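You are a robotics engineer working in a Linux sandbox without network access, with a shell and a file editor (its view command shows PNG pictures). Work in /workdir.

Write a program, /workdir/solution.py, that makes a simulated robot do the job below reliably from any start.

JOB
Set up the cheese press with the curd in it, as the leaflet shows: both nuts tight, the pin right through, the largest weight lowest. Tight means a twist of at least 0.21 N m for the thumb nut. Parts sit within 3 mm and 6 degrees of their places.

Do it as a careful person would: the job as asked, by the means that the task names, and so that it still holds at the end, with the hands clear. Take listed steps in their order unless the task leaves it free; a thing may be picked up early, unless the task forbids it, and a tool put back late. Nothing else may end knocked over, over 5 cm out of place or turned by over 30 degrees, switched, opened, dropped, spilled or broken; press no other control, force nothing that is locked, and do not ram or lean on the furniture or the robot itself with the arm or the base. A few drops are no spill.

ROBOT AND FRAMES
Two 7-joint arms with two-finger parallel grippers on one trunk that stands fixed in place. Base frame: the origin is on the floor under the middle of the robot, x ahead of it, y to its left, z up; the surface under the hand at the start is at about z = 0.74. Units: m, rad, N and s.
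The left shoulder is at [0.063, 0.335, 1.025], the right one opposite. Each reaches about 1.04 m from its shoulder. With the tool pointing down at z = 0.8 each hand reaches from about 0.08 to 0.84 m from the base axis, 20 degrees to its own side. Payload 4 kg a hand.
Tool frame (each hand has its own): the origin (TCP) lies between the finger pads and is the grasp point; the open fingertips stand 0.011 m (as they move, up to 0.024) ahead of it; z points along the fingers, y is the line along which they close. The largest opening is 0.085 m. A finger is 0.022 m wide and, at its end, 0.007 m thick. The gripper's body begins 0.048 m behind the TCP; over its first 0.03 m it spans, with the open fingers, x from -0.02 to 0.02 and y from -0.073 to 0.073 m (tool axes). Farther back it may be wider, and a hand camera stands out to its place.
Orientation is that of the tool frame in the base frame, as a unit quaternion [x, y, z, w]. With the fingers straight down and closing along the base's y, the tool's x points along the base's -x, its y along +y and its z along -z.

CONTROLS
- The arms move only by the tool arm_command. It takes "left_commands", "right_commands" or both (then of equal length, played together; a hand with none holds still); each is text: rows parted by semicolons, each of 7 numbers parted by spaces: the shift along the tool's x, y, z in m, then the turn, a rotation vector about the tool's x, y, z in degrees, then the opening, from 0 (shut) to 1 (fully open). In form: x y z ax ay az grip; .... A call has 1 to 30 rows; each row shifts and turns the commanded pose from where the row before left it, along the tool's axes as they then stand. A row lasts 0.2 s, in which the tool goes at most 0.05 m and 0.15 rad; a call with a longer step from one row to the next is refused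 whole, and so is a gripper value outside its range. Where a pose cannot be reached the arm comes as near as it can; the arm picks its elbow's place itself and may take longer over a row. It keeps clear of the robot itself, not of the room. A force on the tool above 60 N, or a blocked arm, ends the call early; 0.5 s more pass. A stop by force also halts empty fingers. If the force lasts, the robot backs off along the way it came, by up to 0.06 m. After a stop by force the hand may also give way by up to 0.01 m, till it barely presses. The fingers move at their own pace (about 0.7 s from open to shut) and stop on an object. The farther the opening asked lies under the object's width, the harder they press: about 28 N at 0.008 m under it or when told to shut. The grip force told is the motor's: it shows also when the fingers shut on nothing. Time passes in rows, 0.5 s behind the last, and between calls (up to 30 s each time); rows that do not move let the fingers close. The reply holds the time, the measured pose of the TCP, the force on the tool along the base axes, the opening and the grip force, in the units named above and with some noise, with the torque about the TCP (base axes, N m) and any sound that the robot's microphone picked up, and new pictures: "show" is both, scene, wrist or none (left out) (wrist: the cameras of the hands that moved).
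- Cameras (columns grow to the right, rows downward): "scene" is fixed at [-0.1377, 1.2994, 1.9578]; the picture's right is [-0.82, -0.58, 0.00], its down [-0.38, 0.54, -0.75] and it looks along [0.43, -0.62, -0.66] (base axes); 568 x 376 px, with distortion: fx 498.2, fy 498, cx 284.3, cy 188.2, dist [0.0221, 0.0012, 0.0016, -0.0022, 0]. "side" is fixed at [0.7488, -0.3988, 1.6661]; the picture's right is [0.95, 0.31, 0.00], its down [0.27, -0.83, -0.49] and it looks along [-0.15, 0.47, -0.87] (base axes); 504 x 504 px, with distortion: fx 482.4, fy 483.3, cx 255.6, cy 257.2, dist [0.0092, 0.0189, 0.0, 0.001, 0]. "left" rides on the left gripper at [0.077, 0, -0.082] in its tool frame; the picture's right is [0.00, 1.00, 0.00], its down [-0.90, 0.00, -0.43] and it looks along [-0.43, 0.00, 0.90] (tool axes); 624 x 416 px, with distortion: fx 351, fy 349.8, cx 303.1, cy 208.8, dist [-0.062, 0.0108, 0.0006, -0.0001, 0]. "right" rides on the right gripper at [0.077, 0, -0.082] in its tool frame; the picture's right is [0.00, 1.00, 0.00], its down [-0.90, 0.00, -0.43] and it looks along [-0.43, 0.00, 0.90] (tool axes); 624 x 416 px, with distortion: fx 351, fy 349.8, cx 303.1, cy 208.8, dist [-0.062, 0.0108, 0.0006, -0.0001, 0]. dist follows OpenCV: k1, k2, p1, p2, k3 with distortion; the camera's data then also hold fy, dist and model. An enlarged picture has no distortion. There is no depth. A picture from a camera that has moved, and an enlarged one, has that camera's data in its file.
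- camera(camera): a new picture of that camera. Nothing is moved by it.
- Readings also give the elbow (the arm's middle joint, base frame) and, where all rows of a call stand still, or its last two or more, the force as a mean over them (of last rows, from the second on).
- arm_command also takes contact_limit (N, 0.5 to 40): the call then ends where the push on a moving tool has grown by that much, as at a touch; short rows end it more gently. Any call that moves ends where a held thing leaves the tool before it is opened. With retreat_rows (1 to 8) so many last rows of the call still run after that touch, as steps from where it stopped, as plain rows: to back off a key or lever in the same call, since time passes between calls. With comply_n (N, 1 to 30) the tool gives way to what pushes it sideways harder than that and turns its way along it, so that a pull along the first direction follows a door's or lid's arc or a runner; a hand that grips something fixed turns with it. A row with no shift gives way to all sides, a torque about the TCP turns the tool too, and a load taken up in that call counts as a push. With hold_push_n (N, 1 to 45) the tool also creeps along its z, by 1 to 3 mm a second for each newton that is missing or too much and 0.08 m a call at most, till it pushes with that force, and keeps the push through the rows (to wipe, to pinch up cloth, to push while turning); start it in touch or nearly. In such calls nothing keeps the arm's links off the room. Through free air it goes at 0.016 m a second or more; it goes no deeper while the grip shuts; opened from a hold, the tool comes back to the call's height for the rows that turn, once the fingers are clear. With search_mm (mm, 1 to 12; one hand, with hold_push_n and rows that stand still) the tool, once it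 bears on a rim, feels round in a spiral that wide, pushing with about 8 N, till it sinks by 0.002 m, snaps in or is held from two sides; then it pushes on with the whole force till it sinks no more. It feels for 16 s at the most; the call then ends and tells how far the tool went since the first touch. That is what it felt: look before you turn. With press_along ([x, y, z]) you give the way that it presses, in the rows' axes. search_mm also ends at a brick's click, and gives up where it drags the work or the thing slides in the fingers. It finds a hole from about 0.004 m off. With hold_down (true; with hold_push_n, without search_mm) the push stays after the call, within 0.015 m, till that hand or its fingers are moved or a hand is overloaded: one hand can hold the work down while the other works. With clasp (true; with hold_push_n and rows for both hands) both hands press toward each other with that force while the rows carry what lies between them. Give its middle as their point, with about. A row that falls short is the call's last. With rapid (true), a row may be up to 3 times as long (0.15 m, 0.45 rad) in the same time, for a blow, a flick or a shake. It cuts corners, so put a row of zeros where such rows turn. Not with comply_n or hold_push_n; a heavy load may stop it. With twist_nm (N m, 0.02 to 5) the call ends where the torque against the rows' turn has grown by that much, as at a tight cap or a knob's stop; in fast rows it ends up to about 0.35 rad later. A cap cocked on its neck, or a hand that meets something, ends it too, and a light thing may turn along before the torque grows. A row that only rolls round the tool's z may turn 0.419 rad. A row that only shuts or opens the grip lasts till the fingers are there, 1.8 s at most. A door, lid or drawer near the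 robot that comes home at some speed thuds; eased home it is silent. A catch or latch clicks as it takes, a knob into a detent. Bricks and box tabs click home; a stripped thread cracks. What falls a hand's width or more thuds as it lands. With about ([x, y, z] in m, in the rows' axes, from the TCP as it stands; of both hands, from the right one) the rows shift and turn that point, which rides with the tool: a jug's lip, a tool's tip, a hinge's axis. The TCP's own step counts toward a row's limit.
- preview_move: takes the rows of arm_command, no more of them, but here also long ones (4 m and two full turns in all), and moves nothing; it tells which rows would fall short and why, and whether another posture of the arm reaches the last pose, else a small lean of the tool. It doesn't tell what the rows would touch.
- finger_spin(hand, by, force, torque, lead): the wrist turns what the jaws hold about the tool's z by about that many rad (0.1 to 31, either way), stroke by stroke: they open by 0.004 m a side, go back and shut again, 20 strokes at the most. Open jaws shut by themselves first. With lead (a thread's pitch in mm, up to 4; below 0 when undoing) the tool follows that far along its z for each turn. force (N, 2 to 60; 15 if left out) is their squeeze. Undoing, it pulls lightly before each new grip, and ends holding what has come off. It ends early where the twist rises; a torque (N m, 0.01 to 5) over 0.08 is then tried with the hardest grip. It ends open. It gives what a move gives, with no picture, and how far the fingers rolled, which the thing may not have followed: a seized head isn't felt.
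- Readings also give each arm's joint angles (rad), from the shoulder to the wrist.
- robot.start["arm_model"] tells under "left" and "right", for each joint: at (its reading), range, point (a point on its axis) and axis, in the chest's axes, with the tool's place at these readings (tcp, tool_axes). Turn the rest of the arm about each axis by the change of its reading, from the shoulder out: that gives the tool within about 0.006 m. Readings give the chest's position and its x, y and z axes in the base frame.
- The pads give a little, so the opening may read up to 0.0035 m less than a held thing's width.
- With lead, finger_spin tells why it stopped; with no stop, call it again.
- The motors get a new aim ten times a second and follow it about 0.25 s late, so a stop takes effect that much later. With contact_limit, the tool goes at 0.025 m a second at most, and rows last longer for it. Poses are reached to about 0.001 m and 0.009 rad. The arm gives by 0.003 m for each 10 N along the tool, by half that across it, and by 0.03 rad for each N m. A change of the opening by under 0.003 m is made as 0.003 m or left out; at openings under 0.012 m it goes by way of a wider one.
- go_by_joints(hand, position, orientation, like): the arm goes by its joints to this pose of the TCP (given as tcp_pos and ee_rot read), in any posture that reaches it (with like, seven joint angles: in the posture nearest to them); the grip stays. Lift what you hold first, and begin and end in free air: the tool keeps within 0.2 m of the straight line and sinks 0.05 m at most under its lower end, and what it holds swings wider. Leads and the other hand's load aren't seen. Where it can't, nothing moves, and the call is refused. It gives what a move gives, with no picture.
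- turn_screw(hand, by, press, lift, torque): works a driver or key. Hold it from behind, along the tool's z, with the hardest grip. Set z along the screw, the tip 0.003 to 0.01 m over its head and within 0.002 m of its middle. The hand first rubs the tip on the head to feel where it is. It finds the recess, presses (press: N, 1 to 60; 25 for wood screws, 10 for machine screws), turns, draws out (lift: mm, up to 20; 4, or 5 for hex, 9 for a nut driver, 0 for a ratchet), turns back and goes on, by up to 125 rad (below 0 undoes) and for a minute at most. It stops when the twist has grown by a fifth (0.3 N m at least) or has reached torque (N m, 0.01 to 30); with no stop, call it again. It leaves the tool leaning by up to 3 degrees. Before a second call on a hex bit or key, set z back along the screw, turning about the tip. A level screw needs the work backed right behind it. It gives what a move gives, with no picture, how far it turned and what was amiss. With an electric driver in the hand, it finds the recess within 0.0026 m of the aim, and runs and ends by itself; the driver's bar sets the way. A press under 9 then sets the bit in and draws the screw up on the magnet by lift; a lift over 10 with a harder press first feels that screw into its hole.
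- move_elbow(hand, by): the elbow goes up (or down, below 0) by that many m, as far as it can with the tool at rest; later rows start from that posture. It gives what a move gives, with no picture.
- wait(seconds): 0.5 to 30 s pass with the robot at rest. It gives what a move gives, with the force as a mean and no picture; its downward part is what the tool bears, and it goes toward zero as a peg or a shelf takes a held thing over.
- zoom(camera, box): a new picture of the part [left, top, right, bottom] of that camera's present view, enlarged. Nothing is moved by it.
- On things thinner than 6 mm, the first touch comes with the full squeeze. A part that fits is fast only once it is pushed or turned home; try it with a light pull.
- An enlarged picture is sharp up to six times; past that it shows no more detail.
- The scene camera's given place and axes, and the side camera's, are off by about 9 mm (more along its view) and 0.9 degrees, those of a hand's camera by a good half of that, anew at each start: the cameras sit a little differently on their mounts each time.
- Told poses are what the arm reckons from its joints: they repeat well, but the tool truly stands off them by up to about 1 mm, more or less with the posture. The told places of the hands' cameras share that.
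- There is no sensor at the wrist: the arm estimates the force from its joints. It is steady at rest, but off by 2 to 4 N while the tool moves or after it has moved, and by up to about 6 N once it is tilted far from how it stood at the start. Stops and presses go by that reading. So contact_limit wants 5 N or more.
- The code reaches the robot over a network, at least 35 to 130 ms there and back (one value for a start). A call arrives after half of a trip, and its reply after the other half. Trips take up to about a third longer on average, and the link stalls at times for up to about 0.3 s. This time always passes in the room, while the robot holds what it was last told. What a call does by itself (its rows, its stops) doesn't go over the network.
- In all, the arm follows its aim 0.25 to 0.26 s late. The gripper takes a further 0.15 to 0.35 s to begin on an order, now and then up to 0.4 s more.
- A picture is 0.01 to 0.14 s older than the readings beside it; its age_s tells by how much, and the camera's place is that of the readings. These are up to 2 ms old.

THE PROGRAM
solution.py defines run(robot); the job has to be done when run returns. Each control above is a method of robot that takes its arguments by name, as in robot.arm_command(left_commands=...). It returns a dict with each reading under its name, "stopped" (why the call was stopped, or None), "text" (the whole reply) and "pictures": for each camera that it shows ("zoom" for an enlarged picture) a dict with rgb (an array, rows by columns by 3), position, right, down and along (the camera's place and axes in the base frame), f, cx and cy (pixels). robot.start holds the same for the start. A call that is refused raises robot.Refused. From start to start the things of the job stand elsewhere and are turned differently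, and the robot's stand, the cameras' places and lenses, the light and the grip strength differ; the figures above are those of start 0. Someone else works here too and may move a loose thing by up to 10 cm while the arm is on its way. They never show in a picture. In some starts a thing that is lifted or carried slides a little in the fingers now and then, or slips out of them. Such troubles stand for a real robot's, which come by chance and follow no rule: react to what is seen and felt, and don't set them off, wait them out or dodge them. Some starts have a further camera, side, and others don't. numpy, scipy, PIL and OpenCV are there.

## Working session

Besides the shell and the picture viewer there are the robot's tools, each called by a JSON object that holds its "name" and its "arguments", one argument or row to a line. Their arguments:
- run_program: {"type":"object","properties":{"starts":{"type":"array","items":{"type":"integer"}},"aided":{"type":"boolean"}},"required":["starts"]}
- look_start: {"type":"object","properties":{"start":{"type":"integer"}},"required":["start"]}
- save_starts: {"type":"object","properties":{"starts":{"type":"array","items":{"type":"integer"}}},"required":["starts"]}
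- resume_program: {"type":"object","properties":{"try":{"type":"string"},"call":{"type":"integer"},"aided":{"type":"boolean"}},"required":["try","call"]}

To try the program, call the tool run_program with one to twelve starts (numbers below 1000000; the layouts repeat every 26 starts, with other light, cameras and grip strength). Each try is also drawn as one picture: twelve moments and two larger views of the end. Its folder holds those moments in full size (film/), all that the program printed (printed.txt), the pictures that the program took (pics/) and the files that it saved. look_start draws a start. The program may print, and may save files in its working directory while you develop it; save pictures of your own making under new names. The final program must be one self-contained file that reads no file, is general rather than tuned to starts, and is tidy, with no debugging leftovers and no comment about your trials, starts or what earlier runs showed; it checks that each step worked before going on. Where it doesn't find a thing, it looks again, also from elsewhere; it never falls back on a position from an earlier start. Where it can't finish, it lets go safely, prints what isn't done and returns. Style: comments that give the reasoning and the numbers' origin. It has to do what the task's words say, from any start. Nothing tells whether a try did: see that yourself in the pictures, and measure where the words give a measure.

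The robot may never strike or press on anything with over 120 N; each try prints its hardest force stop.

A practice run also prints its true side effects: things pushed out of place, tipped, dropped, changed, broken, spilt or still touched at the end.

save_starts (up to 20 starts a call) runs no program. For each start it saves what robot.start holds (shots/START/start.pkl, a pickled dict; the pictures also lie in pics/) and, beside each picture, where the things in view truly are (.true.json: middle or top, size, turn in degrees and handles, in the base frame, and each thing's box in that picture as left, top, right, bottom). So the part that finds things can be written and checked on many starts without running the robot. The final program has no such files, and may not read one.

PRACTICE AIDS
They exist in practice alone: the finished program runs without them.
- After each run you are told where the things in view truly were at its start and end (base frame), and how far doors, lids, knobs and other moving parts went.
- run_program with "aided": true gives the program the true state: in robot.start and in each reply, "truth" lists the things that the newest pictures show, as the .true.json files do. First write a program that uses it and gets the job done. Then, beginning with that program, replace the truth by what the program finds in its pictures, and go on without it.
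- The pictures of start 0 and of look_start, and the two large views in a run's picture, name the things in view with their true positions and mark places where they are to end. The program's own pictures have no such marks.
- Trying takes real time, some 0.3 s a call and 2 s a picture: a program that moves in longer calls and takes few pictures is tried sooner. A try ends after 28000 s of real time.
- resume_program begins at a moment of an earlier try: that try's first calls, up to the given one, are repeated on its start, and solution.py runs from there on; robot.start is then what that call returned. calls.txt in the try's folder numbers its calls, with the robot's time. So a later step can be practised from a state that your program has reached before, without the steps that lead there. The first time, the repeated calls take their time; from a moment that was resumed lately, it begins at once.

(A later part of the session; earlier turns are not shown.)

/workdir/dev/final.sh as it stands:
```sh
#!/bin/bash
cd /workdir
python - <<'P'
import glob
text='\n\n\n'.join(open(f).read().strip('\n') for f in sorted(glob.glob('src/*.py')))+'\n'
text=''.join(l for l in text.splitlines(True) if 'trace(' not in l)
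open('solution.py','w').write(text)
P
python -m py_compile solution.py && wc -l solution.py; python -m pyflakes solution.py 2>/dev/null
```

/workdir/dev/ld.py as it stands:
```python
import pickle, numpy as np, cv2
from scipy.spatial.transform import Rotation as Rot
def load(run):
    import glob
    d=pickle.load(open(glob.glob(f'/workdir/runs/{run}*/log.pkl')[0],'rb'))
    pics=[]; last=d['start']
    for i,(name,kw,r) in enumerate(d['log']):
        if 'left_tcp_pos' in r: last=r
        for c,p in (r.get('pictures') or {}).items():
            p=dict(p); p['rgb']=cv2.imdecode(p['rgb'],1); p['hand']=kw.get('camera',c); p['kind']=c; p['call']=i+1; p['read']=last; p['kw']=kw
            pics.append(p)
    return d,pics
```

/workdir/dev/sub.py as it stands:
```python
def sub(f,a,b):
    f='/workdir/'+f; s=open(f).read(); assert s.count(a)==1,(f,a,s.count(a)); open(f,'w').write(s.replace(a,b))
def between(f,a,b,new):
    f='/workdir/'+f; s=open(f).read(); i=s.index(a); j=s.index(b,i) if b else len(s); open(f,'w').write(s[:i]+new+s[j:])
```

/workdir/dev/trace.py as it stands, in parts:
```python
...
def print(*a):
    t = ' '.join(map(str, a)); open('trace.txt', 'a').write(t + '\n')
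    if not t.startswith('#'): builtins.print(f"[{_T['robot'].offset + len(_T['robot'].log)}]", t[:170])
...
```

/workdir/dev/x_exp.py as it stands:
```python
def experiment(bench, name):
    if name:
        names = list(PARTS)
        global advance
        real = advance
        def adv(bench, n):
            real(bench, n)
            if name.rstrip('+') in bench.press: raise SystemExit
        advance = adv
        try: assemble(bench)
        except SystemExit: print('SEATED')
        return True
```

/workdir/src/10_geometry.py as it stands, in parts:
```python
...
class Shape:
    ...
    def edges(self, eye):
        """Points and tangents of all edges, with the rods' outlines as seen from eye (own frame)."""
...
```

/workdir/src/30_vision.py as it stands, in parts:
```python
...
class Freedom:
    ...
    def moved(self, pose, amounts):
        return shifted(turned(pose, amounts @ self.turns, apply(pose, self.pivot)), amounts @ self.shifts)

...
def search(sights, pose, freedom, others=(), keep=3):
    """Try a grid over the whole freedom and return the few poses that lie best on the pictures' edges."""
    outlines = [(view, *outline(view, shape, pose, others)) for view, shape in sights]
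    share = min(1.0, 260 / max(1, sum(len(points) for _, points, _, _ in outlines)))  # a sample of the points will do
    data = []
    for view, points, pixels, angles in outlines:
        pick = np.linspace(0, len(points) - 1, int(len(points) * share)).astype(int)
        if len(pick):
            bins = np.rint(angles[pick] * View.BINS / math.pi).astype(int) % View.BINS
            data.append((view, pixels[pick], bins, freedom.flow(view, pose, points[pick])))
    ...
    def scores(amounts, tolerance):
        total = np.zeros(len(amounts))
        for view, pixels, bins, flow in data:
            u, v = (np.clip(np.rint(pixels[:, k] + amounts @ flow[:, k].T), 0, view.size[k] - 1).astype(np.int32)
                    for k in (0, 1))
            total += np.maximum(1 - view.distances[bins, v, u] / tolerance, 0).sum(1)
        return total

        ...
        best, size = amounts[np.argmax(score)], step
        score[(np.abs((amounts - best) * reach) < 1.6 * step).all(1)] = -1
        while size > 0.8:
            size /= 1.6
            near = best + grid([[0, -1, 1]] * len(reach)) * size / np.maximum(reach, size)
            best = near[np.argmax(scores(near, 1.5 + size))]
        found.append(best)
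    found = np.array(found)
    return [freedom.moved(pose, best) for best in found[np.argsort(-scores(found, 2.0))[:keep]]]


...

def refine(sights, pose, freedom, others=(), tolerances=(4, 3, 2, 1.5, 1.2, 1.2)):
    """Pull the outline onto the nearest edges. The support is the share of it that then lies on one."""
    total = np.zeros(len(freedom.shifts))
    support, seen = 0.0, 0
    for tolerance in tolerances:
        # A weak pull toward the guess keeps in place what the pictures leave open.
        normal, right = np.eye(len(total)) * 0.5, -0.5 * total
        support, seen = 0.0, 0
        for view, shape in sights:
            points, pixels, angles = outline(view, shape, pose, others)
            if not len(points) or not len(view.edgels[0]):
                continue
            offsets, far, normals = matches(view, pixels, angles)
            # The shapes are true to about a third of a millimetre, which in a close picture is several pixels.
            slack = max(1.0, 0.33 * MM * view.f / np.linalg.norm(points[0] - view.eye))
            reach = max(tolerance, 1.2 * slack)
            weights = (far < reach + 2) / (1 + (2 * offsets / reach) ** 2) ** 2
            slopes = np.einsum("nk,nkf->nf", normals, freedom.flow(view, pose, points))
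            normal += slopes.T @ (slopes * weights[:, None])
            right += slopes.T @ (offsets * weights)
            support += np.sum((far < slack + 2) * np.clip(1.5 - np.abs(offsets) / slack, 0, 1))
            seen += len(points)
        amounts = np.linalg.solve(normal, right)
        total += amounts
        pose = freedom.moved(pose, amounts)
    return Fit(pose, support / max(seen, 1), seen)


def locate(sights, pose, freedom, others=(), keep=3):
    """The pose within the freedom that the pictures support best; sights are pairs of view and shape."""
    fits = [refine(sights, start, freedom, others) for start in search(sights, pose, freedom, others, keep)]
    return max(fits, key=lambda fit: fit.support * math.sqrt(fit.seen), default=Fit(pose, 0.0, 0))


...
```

```bash
cd /workdir; grep -v "survey" runs/040_start7/trace.txt | uniq | cut -c1-190 | head -80
```

```text
#298 measure second nut: 0.58 890 [0.4 -1.4 0.0] [0.0 180.0 0.0] z 34.0 tilt 180.0
#298 plan second nut: right relay cost 17.7 lean 52 take [600.1 43.3 -117.1] put [395.1 51.2 -77.7]
#302 joints : right [0.7 1.0 -0.2 1.2 1.1 0.9 1.4] [-0.1 0.0 -0.2 -0.0 1.1 0.1 -0.6] 3.5
#303 measure second nut: 0.90 286 [-2.2 -0.8 0.0] [0.0 0.0 0.0] z 34.0 tilt 180.0
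#305 measure second nut: 0.96 298 [0.0 -0.3 0.0] [0.0 0.0 0.0] z 34.0 tilt 180.0
#306 at second nut: t 657 off [-0.4 -0.2 0.4] [0.2 0.2 0.3] F [-0.9 -2.0 1.8] w 39.3 sq 0 
#307 shut second nut: t 658 off [0.0 1.6 3.5] [0.3 0.2 0.3] F [-0.2 -1.5 4.7] w 15.5 sq 1 
the fingers did not close on the second nut; looking again
#311 joints : right [-0.3 0.3 0.3 1.5 -0.1 1.4 0.2] [0.2 -0.0 0.3 0.0 -0.1 0.0 0.1] 3.3
#317 measure base: 0.74 1974 [0.2 0.4 0.0] [0.0 0.0 -0.0] z 0.0 tilt 0.0
#329 measure second nut: 0.59 889 [0.6 0.4 0.0] [0.0 180.0 0.0] z 34.0 tilt 180.0
#329 plan second nut: right relay cost 17.7 lean 52 take [654.3 59.7 -100.8] put [395.1 51.2 -77.7]
#334 measure second nut: 0.91 285 [-1.5 -1.1 0.0] [0.0 0.0 0.0] z 34.0 tilt 180.0
#336 measure second nut: 0.93 284 [-0.1 0.2 0.0] [0.0 0.0 0.0] z 34.0 tilt 180.0
#337 at second nut: t 730 off [0.0 0.3 -0.2] [0.3 0.2 -0.0] F [-0.4 0.7 0.6] w 39.6 sq 0 
#338 shut second nut: t 731 off [-0.2 2.3 3.9] [0.5 0.0 0.0] F [-0.3 0.4 2.8] w 15.5 sq 0 
the fingers did not close on the second nut; looking again
#342 joints : right [-0.3 0.3 0.3 1.5 -0.1 1.4 0.2] [0.2 -0.0 0.3 0.0 -0.1 0.0 0.1] 3.4
#348 measure base: 0.73 1977 [0.3 -0.5 0.0] [0.0 0.0 0.1] z 0.0 tilt 0.0
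#360 measure second nut: 0.65 869 [-0.2 -0.4 0.0] [0.0 180.0 0.0] z 34.0 tilt 180.0
#360 plan second nut: right relay cost 17.6 lean 52 take [656.2 59.8 -101.0] put [395.1 51.2 -77.7]
#365 measure second nut: 0.90 286 [-1.2 -0.6 0.0] [0.0 0.0 0.0] z 34.0 tilt 180.0
#367 measure second nut: 0.92 279 [0.1 -0.4 0.0] [0.0 0.0 0.0] z 34.0 tilt 180.0
#370 at second nut: t 803 off [-0.5 0.4 0.3] [0.1 -0.1 0.2] F [-1.4 -2.0 0.2] w 39.6 sq 0 
#371 shut second nut: t 805 off [-1.1 2.3 3.8] [0.4 -0.0 0.0] F [-4.0 0.2 5.3] w 15.2 sq 0 
the fingers did not close on the second nut; looking again
#375 joints : right [-0.3 0.3 0.3 1.5 -0.1 1.4 0.2] [0.2 -0.0 0.3 0.0 -0.1 0.0 0.1] 4.5
#381 measure base: 0.75 1975 [-0.2 0.3 0.0] [0.0 0.0 -0.0] z 0.0 tilt 0.0
#393 measure second nut: 0.61 797 [0.6 -0.8 2.2] [0.0 180.0 -0.7] z 36.2 tilt 179.5
#393 plan second nut: left relay cost 17.3 lean 38 take [482.6 42.6 55.5] put [562.3 67.0 59.5]
#395 joints : left [-0.5 1.2 -0.9 1.8 2.3 -0.0 -1.1] [-0.6 0.3 -0.9 -0.0 2.3 -0.8 -2.1] 1.0
#396 measure second nut: 0.81 289 [-0.5 1.3 0.0] [0.0 0.0 0.0] z 36.2 tilt 179.5
#397 joints : left [-0.4 1.0 -0.8 1.7 2.3 -0.2 -1.2] [-0.5 0.2 -0.8 -0.0 2.3 -0.9 -2.2] 1.1
#398 measure second nut: 0.88 277 [1.1 -0.7 0.0] [0.0 0.0 0.0] z 36.2 tilt 179.5
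#400 at second nut: t 873 off [-0.0 -0.4 -0.5] [-0.0 0.3 0.4] F [2.9 0.5 0.5] w 39.6 sq 0 
#401 shut second nut: t 874 off [-0.0 -0.2 0.2] [-0.0 0.3 0.4] F [1.5 1.4 0.6] w 26.1 sq 26 
#403 joints : left [1.6 1.2 1.1 1.5 2.7 -1.1 -1.7] [0.5 0.3 1.1 0.0 2.7 -2.3 -2.7] 1.1
#404 held second nut: 0.78 256 [-1.5 -0.2 1.6] [-0.0 -0.6 -0.0] z 37.9 tilt 89.6
#409 joints : left [0.9 0.6 1.5 1.7 1.8 -0.8 -2.1] [0.9 0.3 1.5 0.0 1.8 -1.2 -2.1] 2.3
#410 plan second nut: left direct cost 13.9 lean 38 take [524.1 66.9 111.3] put [596.9 51.4 114.6]
#413 measure second nut: 0.90 313 [2.0 -0.0 -1.1] [0.2 -0.1 -0.4] z 12.4 tilt 89.7
#415 measure second nut: 0.84 635 [0.5 0.8 2.4] [-0.4 0.2 -0.1] z 14.9 tilt 90.2
#416 at second nut: t 913 off [-0.4 0.0 -0.6] [-0.1 -0.1 0.2] F [5.4 1.9 1.3] w 39.6 sq 0 
#417 shut second nut: t 915 off [-0.2 0.1 -0.3] [-0.1 -0.1 0.2] F [5.2 2.0 1.7] w 25.7 sq 27 
#420 held second nut: 0.82 252 [-1.7 0.1 2.4] [-0.0 -0.5 -0.0] z 191.8 tilt 0.6
#420 measure base: 0.77 62 [5.2 0.1 0.0] [0.0 0.0 3.7] z 0.0 tilt 0.0
#422 held second nut: 0.87 251 [0.2 0.0 -0.2] [0.0 0.1 0.0] z 156.5 tilt 0.3
#427 over second nut: t 929 off [-0.3 0.3 -0.9] [0.5 -0.0 0.1] F [-0.7 0.5 -0.7] w 25.7 sq 26 
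#428 in second nut: t 931 off [-0.0 -0.3 8.4] [-0.2 -0.1 0.2] F [0.0 1.4 0.2] w 25.7 sq 27 stopped in row 6 ( 8.4
#429 held second nut: 0.84 251 [0.1 -0.0 -0.1] [-0.0 0.6 -0.0] z 143.4 tilt 0.7
#429 true second nut: t 931 off [0.0 -0.2 14.5] [-0.5 0.4 0.2] F [0.0 1.4 0.2] w 25.7 sq 27 stopped in row 6 (
the second nut stuck 8 mm short of its seat
#432 held second nut: 0.82 253 [-0.3 0.0 0.3] [-0.0 -0.1 -0.0] z 190.8 tilt 0.3
#432 measure base: 0.80 60 [-1.9 0.1 0.0] [0.0 0.0 -1.8] z 0.0 tilt 0.0
#434 held second nut: 0.87 251 [0.3 -0.0 -0.4] [-0.0 0.1 -0.0] z 157.2 tilt 0.3
#439 over second nut: t 942 off [0.1 0.4 -0.4] [0.2 -0.0 0.3] F [-1.0 1.2 -1.5] w 25.7 sq 27 
#440 in second nut: t 944 off [-0.3 -0.4 2.3] [-0.1 0.5 -0.3] F [-1.0 0.3 2.2] w 25.7 sq 26  2.3
#441 held second nut: 0.84 251 [-0.0 -0.0 -0.1] [0.0 -0.6 0.0] z 137.3 tilt 0.2
#441 true second nut: t 944 off [-0.5 -0.5 8.2] [0.2 -0.0 -0.3] F [-1.0 0.3 2.2] w 25.7 sq 26 
#442 text second nut: left lean 15 span 120
#445 joints : left [0.4 1.0 -0.3 0.6 0.6 1.5 0.8] [-0.0 0.1 -0.3 -0.1 0.6 0.2 2.0] 8.7
the left hand did not get through: it fell short; looking again
#453 measure base: 0.70 1992 [-2.1 -0.8 0.0] [0.0 0.0 -2.1] z 0.0 tilt 0.0
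#465 measure second nut: 0.65 967 [0.4 4.2 8.6] [-0.0 -0.9 -0.0] z 137.6 tilt 0.9
#465 measure base: 0.71 1000 [-0.0 0.2 0.0] [0.0 0.0 -0.1] z 0.0 tilt 0.0
#465 text second nut: left lean 15 span 127
#514 text second nut: 0.17/28.1/7 0.04/27.1/6 0.67/26.1/4 0.26/27.7/4 0.20/28.1/6 0.10/27.1/4 0.38/25.7/6 0.45/26.1/5 0.48/27.7/4 sq 29 twist 0.39 slips 2
#517 measure base: 0.76 85 [0.1 0.2 0.0] [0.0 0.0 -0.4] z 0.0 tilt 0.0
#517 measure second nut: 0.92 310 [0.4 -0.2 0.0] [0.0 0.0 0.0] z 129.0 tilt 0.0
#517 text second nut: off seat [-0.4 -0.   0. ]
SEATED
```

```bash
cd /workdir; python - <<'E'
exec(open('dev/sub.py').read())
f='src/30_vision.py'
sub(f,'"""Try a grid over the whole freedom and return the few poses that lie best on the pictures\' edges."""','"""Try a grid over the whole freedom and return the few amounts of it that lie best on the pictures\' edges."""')
sub(f,'''    return [freedom.moved(pose, best) for best in found[np.argsort(-scores(found, 2.0))[:keep]]]
''','''    return found[np.argsort(-scores(found, 2.0))[:keep]]
''')
sub(f,'tolerances=(4, 3, 2, 1.5, 1.2, 1.2)):','tolerances=(4, 3, 2, 1.5, 1.2, 1.2), start=0.0):')
sub(f,'''    total = np.zeros(len(freedom.shifts))
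    support, seen = 0.0, 0
''','''    total = np.zeros(len(freedom.shifts)) + start
    pose, support, seen = freedom.moved(pose, total), 0.0, 0
''')
sub(f,'''    fits = [refine(sights, start, freedom, others) for start in search(sights, pose, freedom, others, keep)]
''','''    fits = [refine(sights, pose, freedom, others, start=start) for start in search(sights, pose, freedom, others, keep)]
''')
E
grep -n "search(" src/*.py; echo 'def experiment(bench, name): pass' > dev/x_exp.py; dev/final.sh
```

```text
src/30_vision.py:124:def search(sights, pose, freedom, others=(), keep=3):
src/30_vision.py:207:    fits = [refine(sights, pose, freedom, others, start=start) for start in search(sights, pose, freedom, others, keep)]
1820 solution.py
```

{"name": "run_program", "arguments": {
  "starts": [1,8]
}}

```text
start 1: the program ran to its end; ended at 989 s after 490 calls; force stops 0; side effects: none; picture: runs/041_start1/film.png
truly, at the start (base frame, m): cheese press base middle [0.694, 0.009, 0.812], turned -89.0 degrees; whey dish middle [0.665, 0.283, 0.749], turned -103.0 degrees; cheese mould middle [0.637, 0.402, 0.769], turned 103.0 degrees; round of curd middle [0.81, 0.275, 0.766], turned -92.0 degrees; wooden follower middle [0.851, 0.4, 0.754], turned -161.0 degrees; head rail middle [0.516, 0.074, 0.772], turned -95.0 degrees; press plunger middle [0.465, -0.078, 0.771], turned -28.0 degrees; press arm middle [0.586, -0.024, 0.769], turned -92.0 degrees; pivot pin middle [0.779, -0.273, 0.747], turned -120.0 degrees; large iron weight middle [0.765, -0.429, 0.746], turned -80.0 degrees; middle iron weight middle [0.52, -0.167, 0.746], turned -96.0 degrees; small iron weight middle [0.642, -0.428, 0.746], turned -152.0 degrees; thumb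 nut middle [0.543, 0.417, 0.747], turned 1.0 degrees; thumb nut middle [0.615, -0.24, 0.747], turned 123.0 degrees; curd saucer middle [0.81, 0.275, 0.747], turned -92.0 degrees; pin holder middle [0.816, -0.208, 0.753], turned -96.0 degrees
truly, at the end (base frame, m): cheese press base middle [0.694, 0.008, 0.812], turned -90.0 degrees; whey dish middle [0.694, 0.029, 0.764], turned -148.0 degrees; cheese mould middle [0.694, 0.029, 0.788], turned 73.0 degrees; round of curd middle [0.692, 0.029, 0.785], turned -137.0 degrees; wooden follower middle [0.693, 0.03, 0.82], turned 139.0 degrees; head rail middle [0.694, 0.056, 0.887], turned -91.0 degrees; press plunger middle [0.694, 0.029, 0.864], turned -12.0 degrees; press arm middle [0.694, 0.008, 0.924], turned -90.0 degrees; pivot pin middle [0.691, 0.145, 0.909], turned -90.0 degrees; large iron weight middle [0.693, -0.121, 0.91], turned -50.0 degrees; middle iron weight middle [0.694, -0.122, 0.923], turned -97.0 degrees; small iron weight middle [0.694, -0.123, 0.935], turned -121.0 degrees; thumb nut middle [0.694, 0.092, 0.876], turned -42.0 degrees; thumb nut middle [0.694, -0.036, 0.876], turned 131.0 degrees
the dish is not where it was; looking again
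the cheese press is set up

start 8: the program ran to its end; ended at 1551 s after 639 calls; force stops 0; side effects: none; picture: runs/041_start8/film.png
truly, at the start (base frame, m): cheese press base middle [0.743, 0.112, 0.812], turned -90.0 degrees; whey dish middle [0.615, 0.372, 0.749], turned -8.0 degrees; cheese mould middle [0.647, 0.513, 0.769], turned 146.0 degrees; round of curd middle [0.761, 0.37, 0.766], turned -79.0 degrees; wooden follower middle [0.792, 0.555, 0.754], turned 158.0 degrees; head rail middle [0.48, -0.021, 0.772], turned 93.0 degrees; press plunger middle [0.467, -0.169, 0.771], turned -73.0 degrees; press arm middle [0.627, 0.128, 0.769], turned -97.0 degrees; pivot pin middle [0.621, -0.168, 0.747], turned 127.0 degrees; large iron weight middle [0.758, -0.327, 0.746], turned -115.0 degrees; middle iron weight middle [0.604, -0.102, 0.746], turned 10.0 degrees; small iron weight middle [0.633, -0.322, 0.746], turned -180.0 degrees; thumb nut middle [0.509, 0.406, 0.747], turned 24.0 degrees; thumb nut middle [0.55, -0.198, 0.747], turned -90.0 degrees; pin holder middle [0.752, -0.16, 0.753], turned -90.0 degrees; curd saucer middle [0.761, 0.37, 0.747], turned -79.0 degrees
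truly, at the end (base frame, m): cheese press base middle [0.754, 0.13, 0.812], turned -94.0 degrees; whey dish middle [0.756, 0.149, 0.764], turned -26.0 degrees; cheese mould middle [0.756, 0.149, 0.788], turned 111.0 degrees; round of curd middle [0.757, 0.148, 0.785], turned -98.0 degrees; wooden follower middle [0.757, 0.148, 0.82], turned 81.0 degrees; head rail middle [0.758, 0.176, 0.887], turned -94.0 degrees; press plunger middle [0.757, 0.149, 0.865], turned -32.0 degrees; press arm middle [0.638, 0.443, 0.752], turned -150.0 degrees; pivot pin middle [0.621, -0.168, 0.747], turned 127.0 degrees; large iron weight middle [0.758, -0.327, 0.746], turned -115.0 degrees; middle iron weight middle [0.604, -0.102, 0.746], turned 10.0 degrees; small iron weight middle [0.633, -0.322, 0.746], turned -180.0 degrees; thumb nut middle [0.751, 0.086, 0.876], turned -27.0 degrees; thumb nut middle [0.76, 0.214, 0.876], turned -71.0 degrees
the left hand lost what it held; looking again
the first nut is not where it was; looking again
the first nut is not on its stud; looking again
the left hand lost what it held; looking again
the fingers did not close on the arm; looking again
the arm could not be put in; not done: arm, pin, large weight, middle weight, small weight
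```

View /workdir/runs/041_start8/film.png

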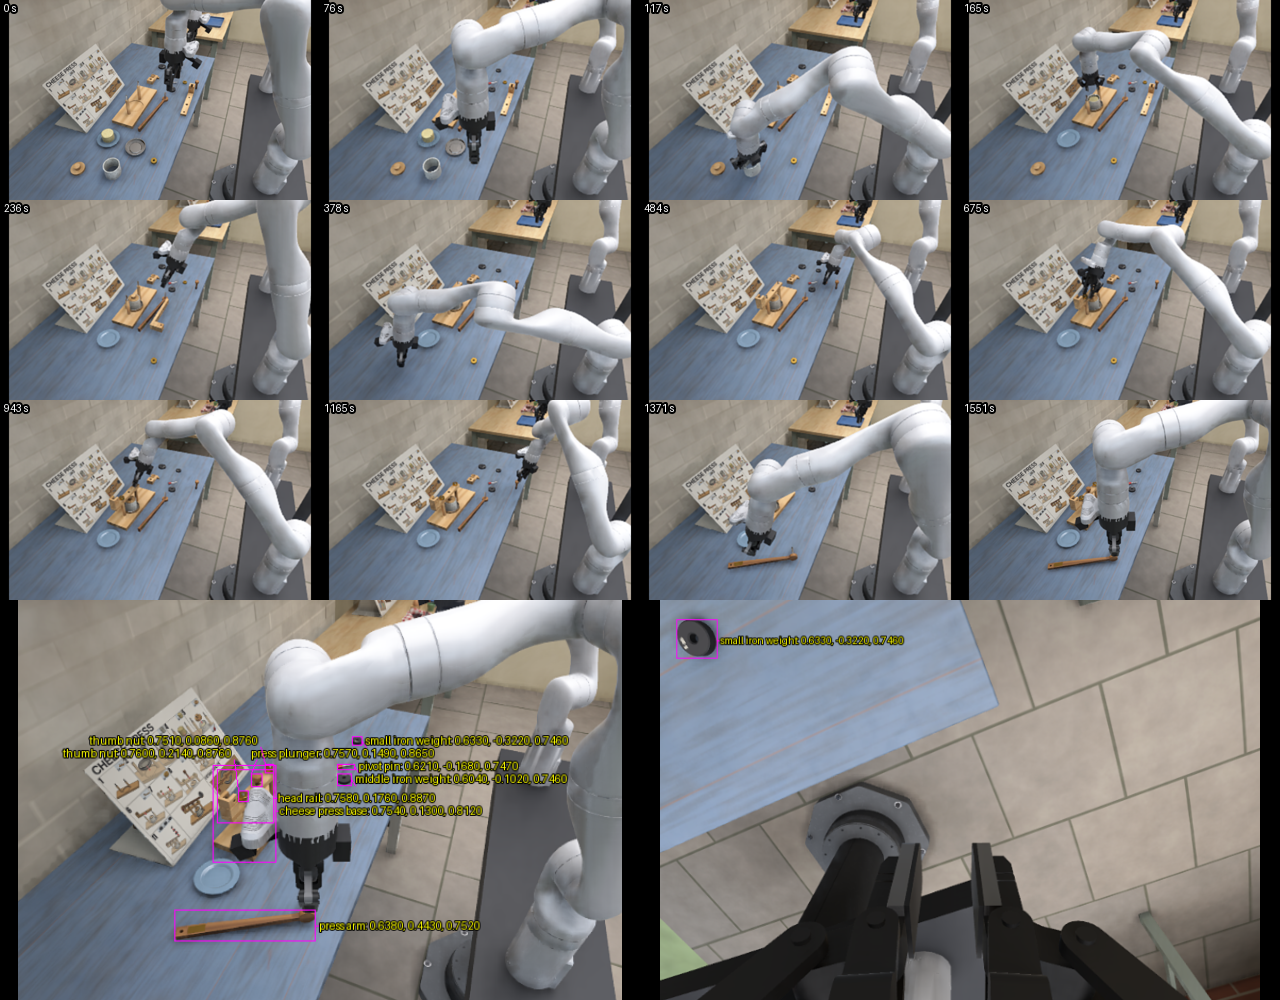

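```bash
cd /workdir; ls runs/041_start8 runs/041_start8/pics | head -20; ls runs/041_start8/pics | wc -l; sed -n '400,410p' runs/041_start8/calls.txt | cut -c1-250; cat runs/041_start8/pics/$(ls runs/041_start8/pics | grep json | tail -1)
```

```text
runs/041_start8:
calls.txt
film
film.png
pics
printed.txt
solution.py

runs/041_start8/pics:
000_left.json
000_left.png
000_right.json
000_right.png
000_scene.json
000_scene.png
000_side.json
000_side.png
001_zoom.json
001_zoom.png
002_zoom.json
296
400 1004.8 s arm_command
401 1006.2 s arm_command
402 1013.8 s arm_command
403 1015.2 s arm_command
404 1022.9 s arm_command
405 1024.3 s arm_command
406 1031.7 s arm_command
407 1033.2 s arm_command
408 1040.8 s arm_command
409 1042.3 s arm_command
410 1050.2 s arm_command
{"position": [0.498, 0.4325, 0.8751], "right": [0.8575, 0.5123, -0.0484], "down": [0.4844, -0.7721, 0.4113], "along": [0.1733, -0.3761, -0.9103], "f": 491.5, "cx": 141.8, "cy": 167.7, "age_s": 0.03}
```

```bash
cd /workdir; cat > dev/pp.py <<'E'
import sys,glob,cv2,numpy as np
run=glob.glob(f'/workdir/runs/{sys.argv[1]}*')[0]; a,b=int(sys.argv[2]),int(sys.argv[3])
fs=[f for f in sorted(glob.glob(run+'/pics/*.png')) if a<=int(f.split('/')[-1][:3])<=b]
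ims=[]
for f in fs:
    im=cv2.resize(cv2.imread(f),(250,167),interpolation=cv2.INTER_AREA); cv2.putText(im,f.split('/')[-1][:3],(3,14),0,.5,(0,0,255),2); ims.append(im)
while len(ims)%6: ims.append(ims[0]*0)
cv2.imwrite('/workdir/dev/v.png',np.vstack([np.hstack(ims[i:i+6]) for i in range(0,len(ims),6)])); print(len(fs))
E
python dev/pp.py 041_start8 109 144; grep -n "zoom\|camera" runs/041_start8/calls.txt | tail -36 | awk '{printf "%s(%s) ", $1,$2}'
```

```text
7
520:520(1259.4) 525:525(1268.8) 531:531(1289.2) 533:533(1291.7) 542:542(1306.5) 544:544(1308.6) 546:546(1310.6) 548:548(1313.6) 550:550(1315.7) 552:552(1317.7) 554:554(1338.7) 556:556(1340.5) 558:558(1342.4) 561:561(1374.5) 563:563(1376.8) 570:570(1388.7) 572:572(1390.8) 574:574(1392.8) 576:576(1396.0) 578:578(1398.1) 580:580(1400.1) 582:582(1421.5) 584:584(1423.3) 586:586(1425.2) 589:589(1453.4) 591:591(1455.7) 596:596(1462.9) 602:602(1479.3) 604:604(1481.8) 609:609(1489.0) 615:615(1506.2) 617:617(1508.6) 622:622(1515.8) 628:628(1532.1) 630:630(1534.5) 635:635(1541.5) 
```

View /workdir/dev/v.png

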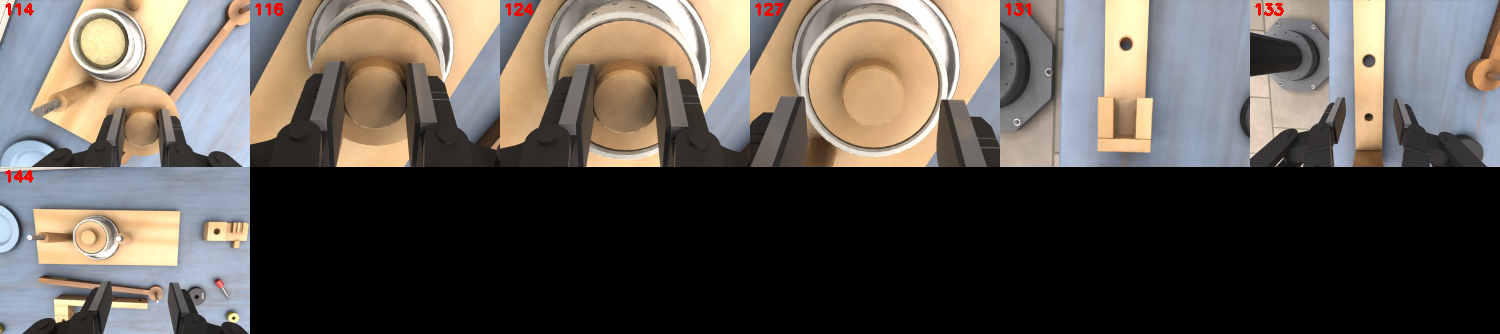

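```bash
cd /workdir; python dev/pp.py 041_start8 500 640
```

```text
35
```

View /workdir/dev/v.png

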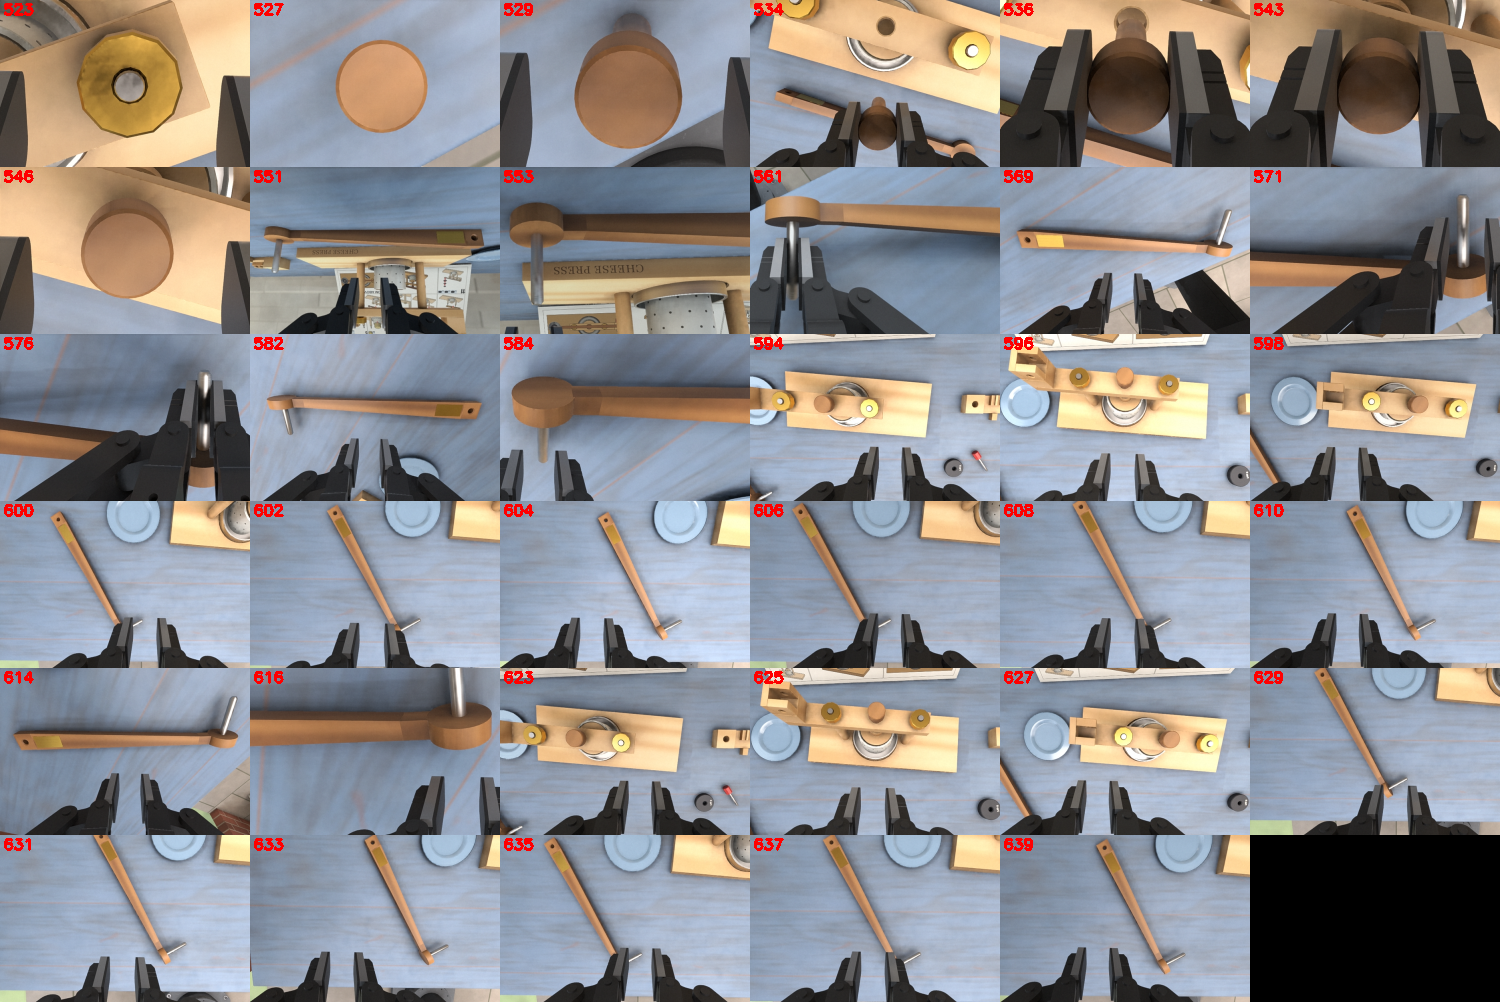

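```bash
cd /workdir; cat dev/lg.py; grep -n "nut\|base" runs/038_start3/trace.txt | grep -v survey | sed -n '/#32[0-9]/,/#57[0-9]/p' | uniq | cut -c1-230 | head -60
```

```text
import sys; sys.path.insert(0,'/workdir/dev')
from ld import *
import glob
run=glob.glob(f'/workdir/runs/{sys.argv[1]}*')[0]
d,p=load(sys.argv[1]); n=len(open(run+'/calls.txt').read().strip().split('\n')); off=n-len(d['log'])
a,b=int(sys.argv[2]),int(sys.argv[3])
for i,(name,kw,r) in enumerate(d['log']):
    c=i+1+off
    if not a<=c<=b: continue
    if 'time' not in r or name in('zoom','camera'): print(c,name,r.get('refused','')); continue
    s='right' if 'right_commands' in kw or kw.get('hand')=='right' else 'left'
    if name=='wait' and len(sys.argv)>4: s=sys.argv[4]
    rows=kw.get(s+'_commands','').split(';'); o={k:v for k,v in kw.items() if 'commands' not in k}
    q=Rot.from_quat(r[s+'_ee_rot']).as_matrix()
    print(c,name,s[0],len(rows),'g%.1f'%(float(rows[-1].split()[-1])*85) if rows[0] else '',o or '',f"t{r['time']:.1f}",np.round(np.array(r[s+'_tcp_pos'])*1000,1),'yaw %.1f'%np.degrees(np.arctan2(q[1,0],q[0,0])),'F',r[s+'_ft_force'],'T',r[s+'_wrist_torque'],'w%.1f'%(r[s+'_gripper_width']*1000),r[s+'_grasp_force'],r['stopped'] or '',{k:v for k,v in r.items() if k not in('text','pictures','stopped','time') and not k.startswith(('left','right','chest'))} or '')
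220:#320 measure base: 0.87 197 [0.5 1.1 0.0] [0.0 0.0 -0.1] z 0.0 tilt 0.0
223:#320 plan first nut: left direct cost 0.6 lean 8 take [463.2 29.9 -51.8] put [685.1 75.3 -46.5]
224:#324 measure first nut: 0.91 319 [-0.7 0.3 0.0] [0.0 0.0 0.0] z 0.0 tilt 0.0
225:#326 measure first nut: 0.92 331 [-0.6 -0.1 0.0] [0.0 0.0 0.0] z 0.0 tilt 0.0
226:#328 at first nut: t 732 off [0.0 -0.3 0.2] [0.0 -0.3 -0.2] F [-0.7 0.0 -0.1] w 39.2 sq 0 
227:#329 shut first nut: t 733 off [0.1 -0.2 0.2] [0.1 0.2 -0.2] F [-0.9 -0.9 -0.2] w 27.2 sq 38 
228:#332 held first nut: 0.79 280 [0.0 -0.0 -0.0] [0.0 0.5 -0.0] z 190.2 tilt 0.5
229:#332 measure base: 0.82 199 [0.6 -0.9 0.0] [0.0 0.0 0.1] z 0.0 tilt 0.0
230:#334 held first nut: 0.88 280 [0.1 0.0 -0.1] [-0.0 0.1 0.0] z 155.4 tilt 0.2
231:#336 over first nut: t 743 off [-0.2 -0.1 -0.1] [0.2 -0.0 -0.1] F [-0.5 0.1 0.0] w 27.2 sq 38 
232:#337 in first nut: t 745 off [0.1 0.3 1.5] [0.0 0.0 0.3] F [0.2 -0.3 2.3] w 27.2 sq 38  1.5
233:#338 held first nut: 0.90 273 [0.0 0.0 -0.2] [-0.0 0.4 0.0] z 136.7 tilt 0.4
234:#338 true first nut: t 745 off [-0.1 0.2 7.7] [0.2 -0.3 0.3] F [0.2 -0.3 2.3] w 27.2 sq 38 
235:#339 text first nut: left lean 23 span 52
236:#383 text first nut: 0.04/26.0/12 0.13/26.0/12 0.22/26.0/11 0.30/26.0/12 sq 38 twist 0.14 slips 0
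237:#390 text first nut: 0.22/26.0/10 0.32/26.0/10 0.36/26.0/11 0.32/25.6/11 sq 38 twist 0.12 slips 0
238:#397 text first nut: 0.22/25.6/11 0.18/25.6/11 0.13/26.0/11 0.21/26.0/11 sq 38 twist 0.15 slips 0
239:#404 text first nut: 0.16/26.0/10 0.31/26.0/11 0.30/26.0/10 0.18/25.6/9 sq 38 twist 0.16 slips 0
240:#411 text first nut: 0.03/25.6/10 0.06/25.6/11 0.14/25.6/12 0.11/26.0/9 sq 38 twist 0.20 slips 0
241:#418 text first nut: 0.20/26.0/12 0.14/26.0/11 0.12/26.0/12 0.31/26.0/11 sq 38 twist 0.20 slips 0
242:#425 text first nut: 0.18/26.0/11 0.24/26.0/11 0.33/26.0/12 0.36/26.0/11 sq 38 twist 0.22 slips 0
243:#432 text first nut: 0.16/26.4/11 0.12/26.0/10 0.16/26.0/10 0.22/26.0/9 sq 38 twist 0.21 slips 0
244:#439 text first nut: 0.14/26.4/12 0.17/26.4/12 0.21/26.4/14 0.18/26.4/13 sq 38 twist 0.21 slips 0
245:#446 text first nut: 0.30/26.0/12 0.57/26.0/14 0.52/25.6/14 0.32/20.4/13 sq 17 twist 0.38 slips 0
246:the first nut is not on its stud; looking again
247:#457 measure base: 0.79 1966 [8.1 17.5 0.0] [0.0 0.0 0.1] z 0.0 tilt 0.0
256:#469 measure first nut: 0.63 947 [-0.3 0.0 0.8] [0.6 0.0 0.0] z 129.8 tilt 0.6
257:#469 measure first nut: 0.63 947 [-0.3 0.0 0.8] [0.6 0.0 0.0] z 129.8 tilt 0.6
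258:#469 measure first nut: 0.63 947 [-0.3 0.0 0.8] [0.6 0.0 0.0] z 129.8 tilt 0.6
259:#469 measure base: 0.85 959 [0.1 0.5 0.0] [0.0 0.0 -0.0] z 0.0 tilt 0.0
260:#469 text first nut: left lean 23 span 45
261:#480 text first nut: 0.65/26.4/7 0.50/27.6/7 0.32/28.1/5 0.25/26.8/6 sq 37 twist 0.26 slips 1
262:#485 text first nut: 0.73/26.4/8 0.59/27.6/7 sq 38 twist 0.28 slips 2
263:#488 measure base: 0.73 92 [0.9 -0.1 0.0] [0.0 0.0 -0.2] z 0.0 tilt 0.0
264:#488 measure first nut: 0.92 306 [0.9 0.2 0.0] [0.0 0.0 0.0] z 129.0 tilt 0.0
265:#488 text first nut: off seat [-0.3 -0.4  0. ]
266:#488 plan second nut: left direct cost 0.5 lean 8 take [646.0 53.6 4.8] put [684.3 72.8 7.4]
267:#491 measure second nut: 0.89 318 [-0.0 -0.8 0.0] [0.0 0.0 0.0] z 0.0 tilt 0.0
268:#493 measure second nut: 0.90 331 [-0.2 0.0 0.0] [0.0 0.0 0.0] z 0.0 tilt 0.0
269:#494 at second nut: t 1156 off [0.0 0.3 -0.2] [0.0 0.1 0.2] F [0.6 0.2 0.7] w 39.6 sq 0 
270:#495 shut second nut: t 1157 off [0.1 0.3 0.0] [0.0 0.1 0.2] F [0.9 0.3 0.8] w 26.8 sq 38 
271:#498 held second nut: 0.87 276 [-0.4 0.0 0.2] [-0.0 0.7 0.0] z 188.8 tilt 0.9
272:#498 measure base: 0.85 228 [0.7 0.1 0.0] [0.0 0.0 -0.3] z 0.0 tilt 0.0
273:#500 held second nut: 0.88 278 [0.0 0.0 -0.1] [0.0 -0.1 -0.0] z 156.8 tilt 0.2
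274:#505 over second nut: t 1170 off [0.1 0.0 -0.6] [-0.1 0.2 -0.1] F [-0.2 -0.5 0.2] w 26.8 sq 38 
275:#506 in second nut: t 1173 off [-0.1 0.1 1.4] [-0.0 0.2 -0.1] F [-0.8 -0.6 1.4] w 26.0 sq 36 stopped in row 8 ( 1.4
276:#507 held second nut: 0.88 238 [-0.4 -0.0 -0.2] [-0.0 0.3 0.0] z 136.6 tilt 0.2
277:#507 true second nut: t 1173 off [-0.5 0.4 7.6] [-0.2 -0.1 -0.1] F [-0.8 -0.6 1.4] w 26.0 sq 36 stopped in row 8 (
278:#508 text second nut: left lean 15 span 120
279:#554 text second nut: 0.15/26.0/9 0.20/26.0/11 0.25/26.0/10 0.26/26.0/10 0.23/26.0/8 0.25/26.0/8 0.40/26.0/8 0.39/26.0/8 0.40/26.0/8 0.37/26.0/9 sq 35 twist 0.16 slips 0
280:#567 text second nut: 0.19/27.6/10 0.31/27.6/9 0.18/27.6/9 0.35/27.6/9 0.31/27.6/8 0.30/27.6/9 0.32/27.6/9 0.22/27.6/10 0.30/27.6/10 0.31/27.6/10 sq 38 twist 0.16 slips 0
281:#575 text second nut: 0.12/27.2/8 0.26/26.0/8 0.53/26.0/7 0.83/26.8/6 0.71/28.1/6 sq 38 twist 0.52 slips 2
```

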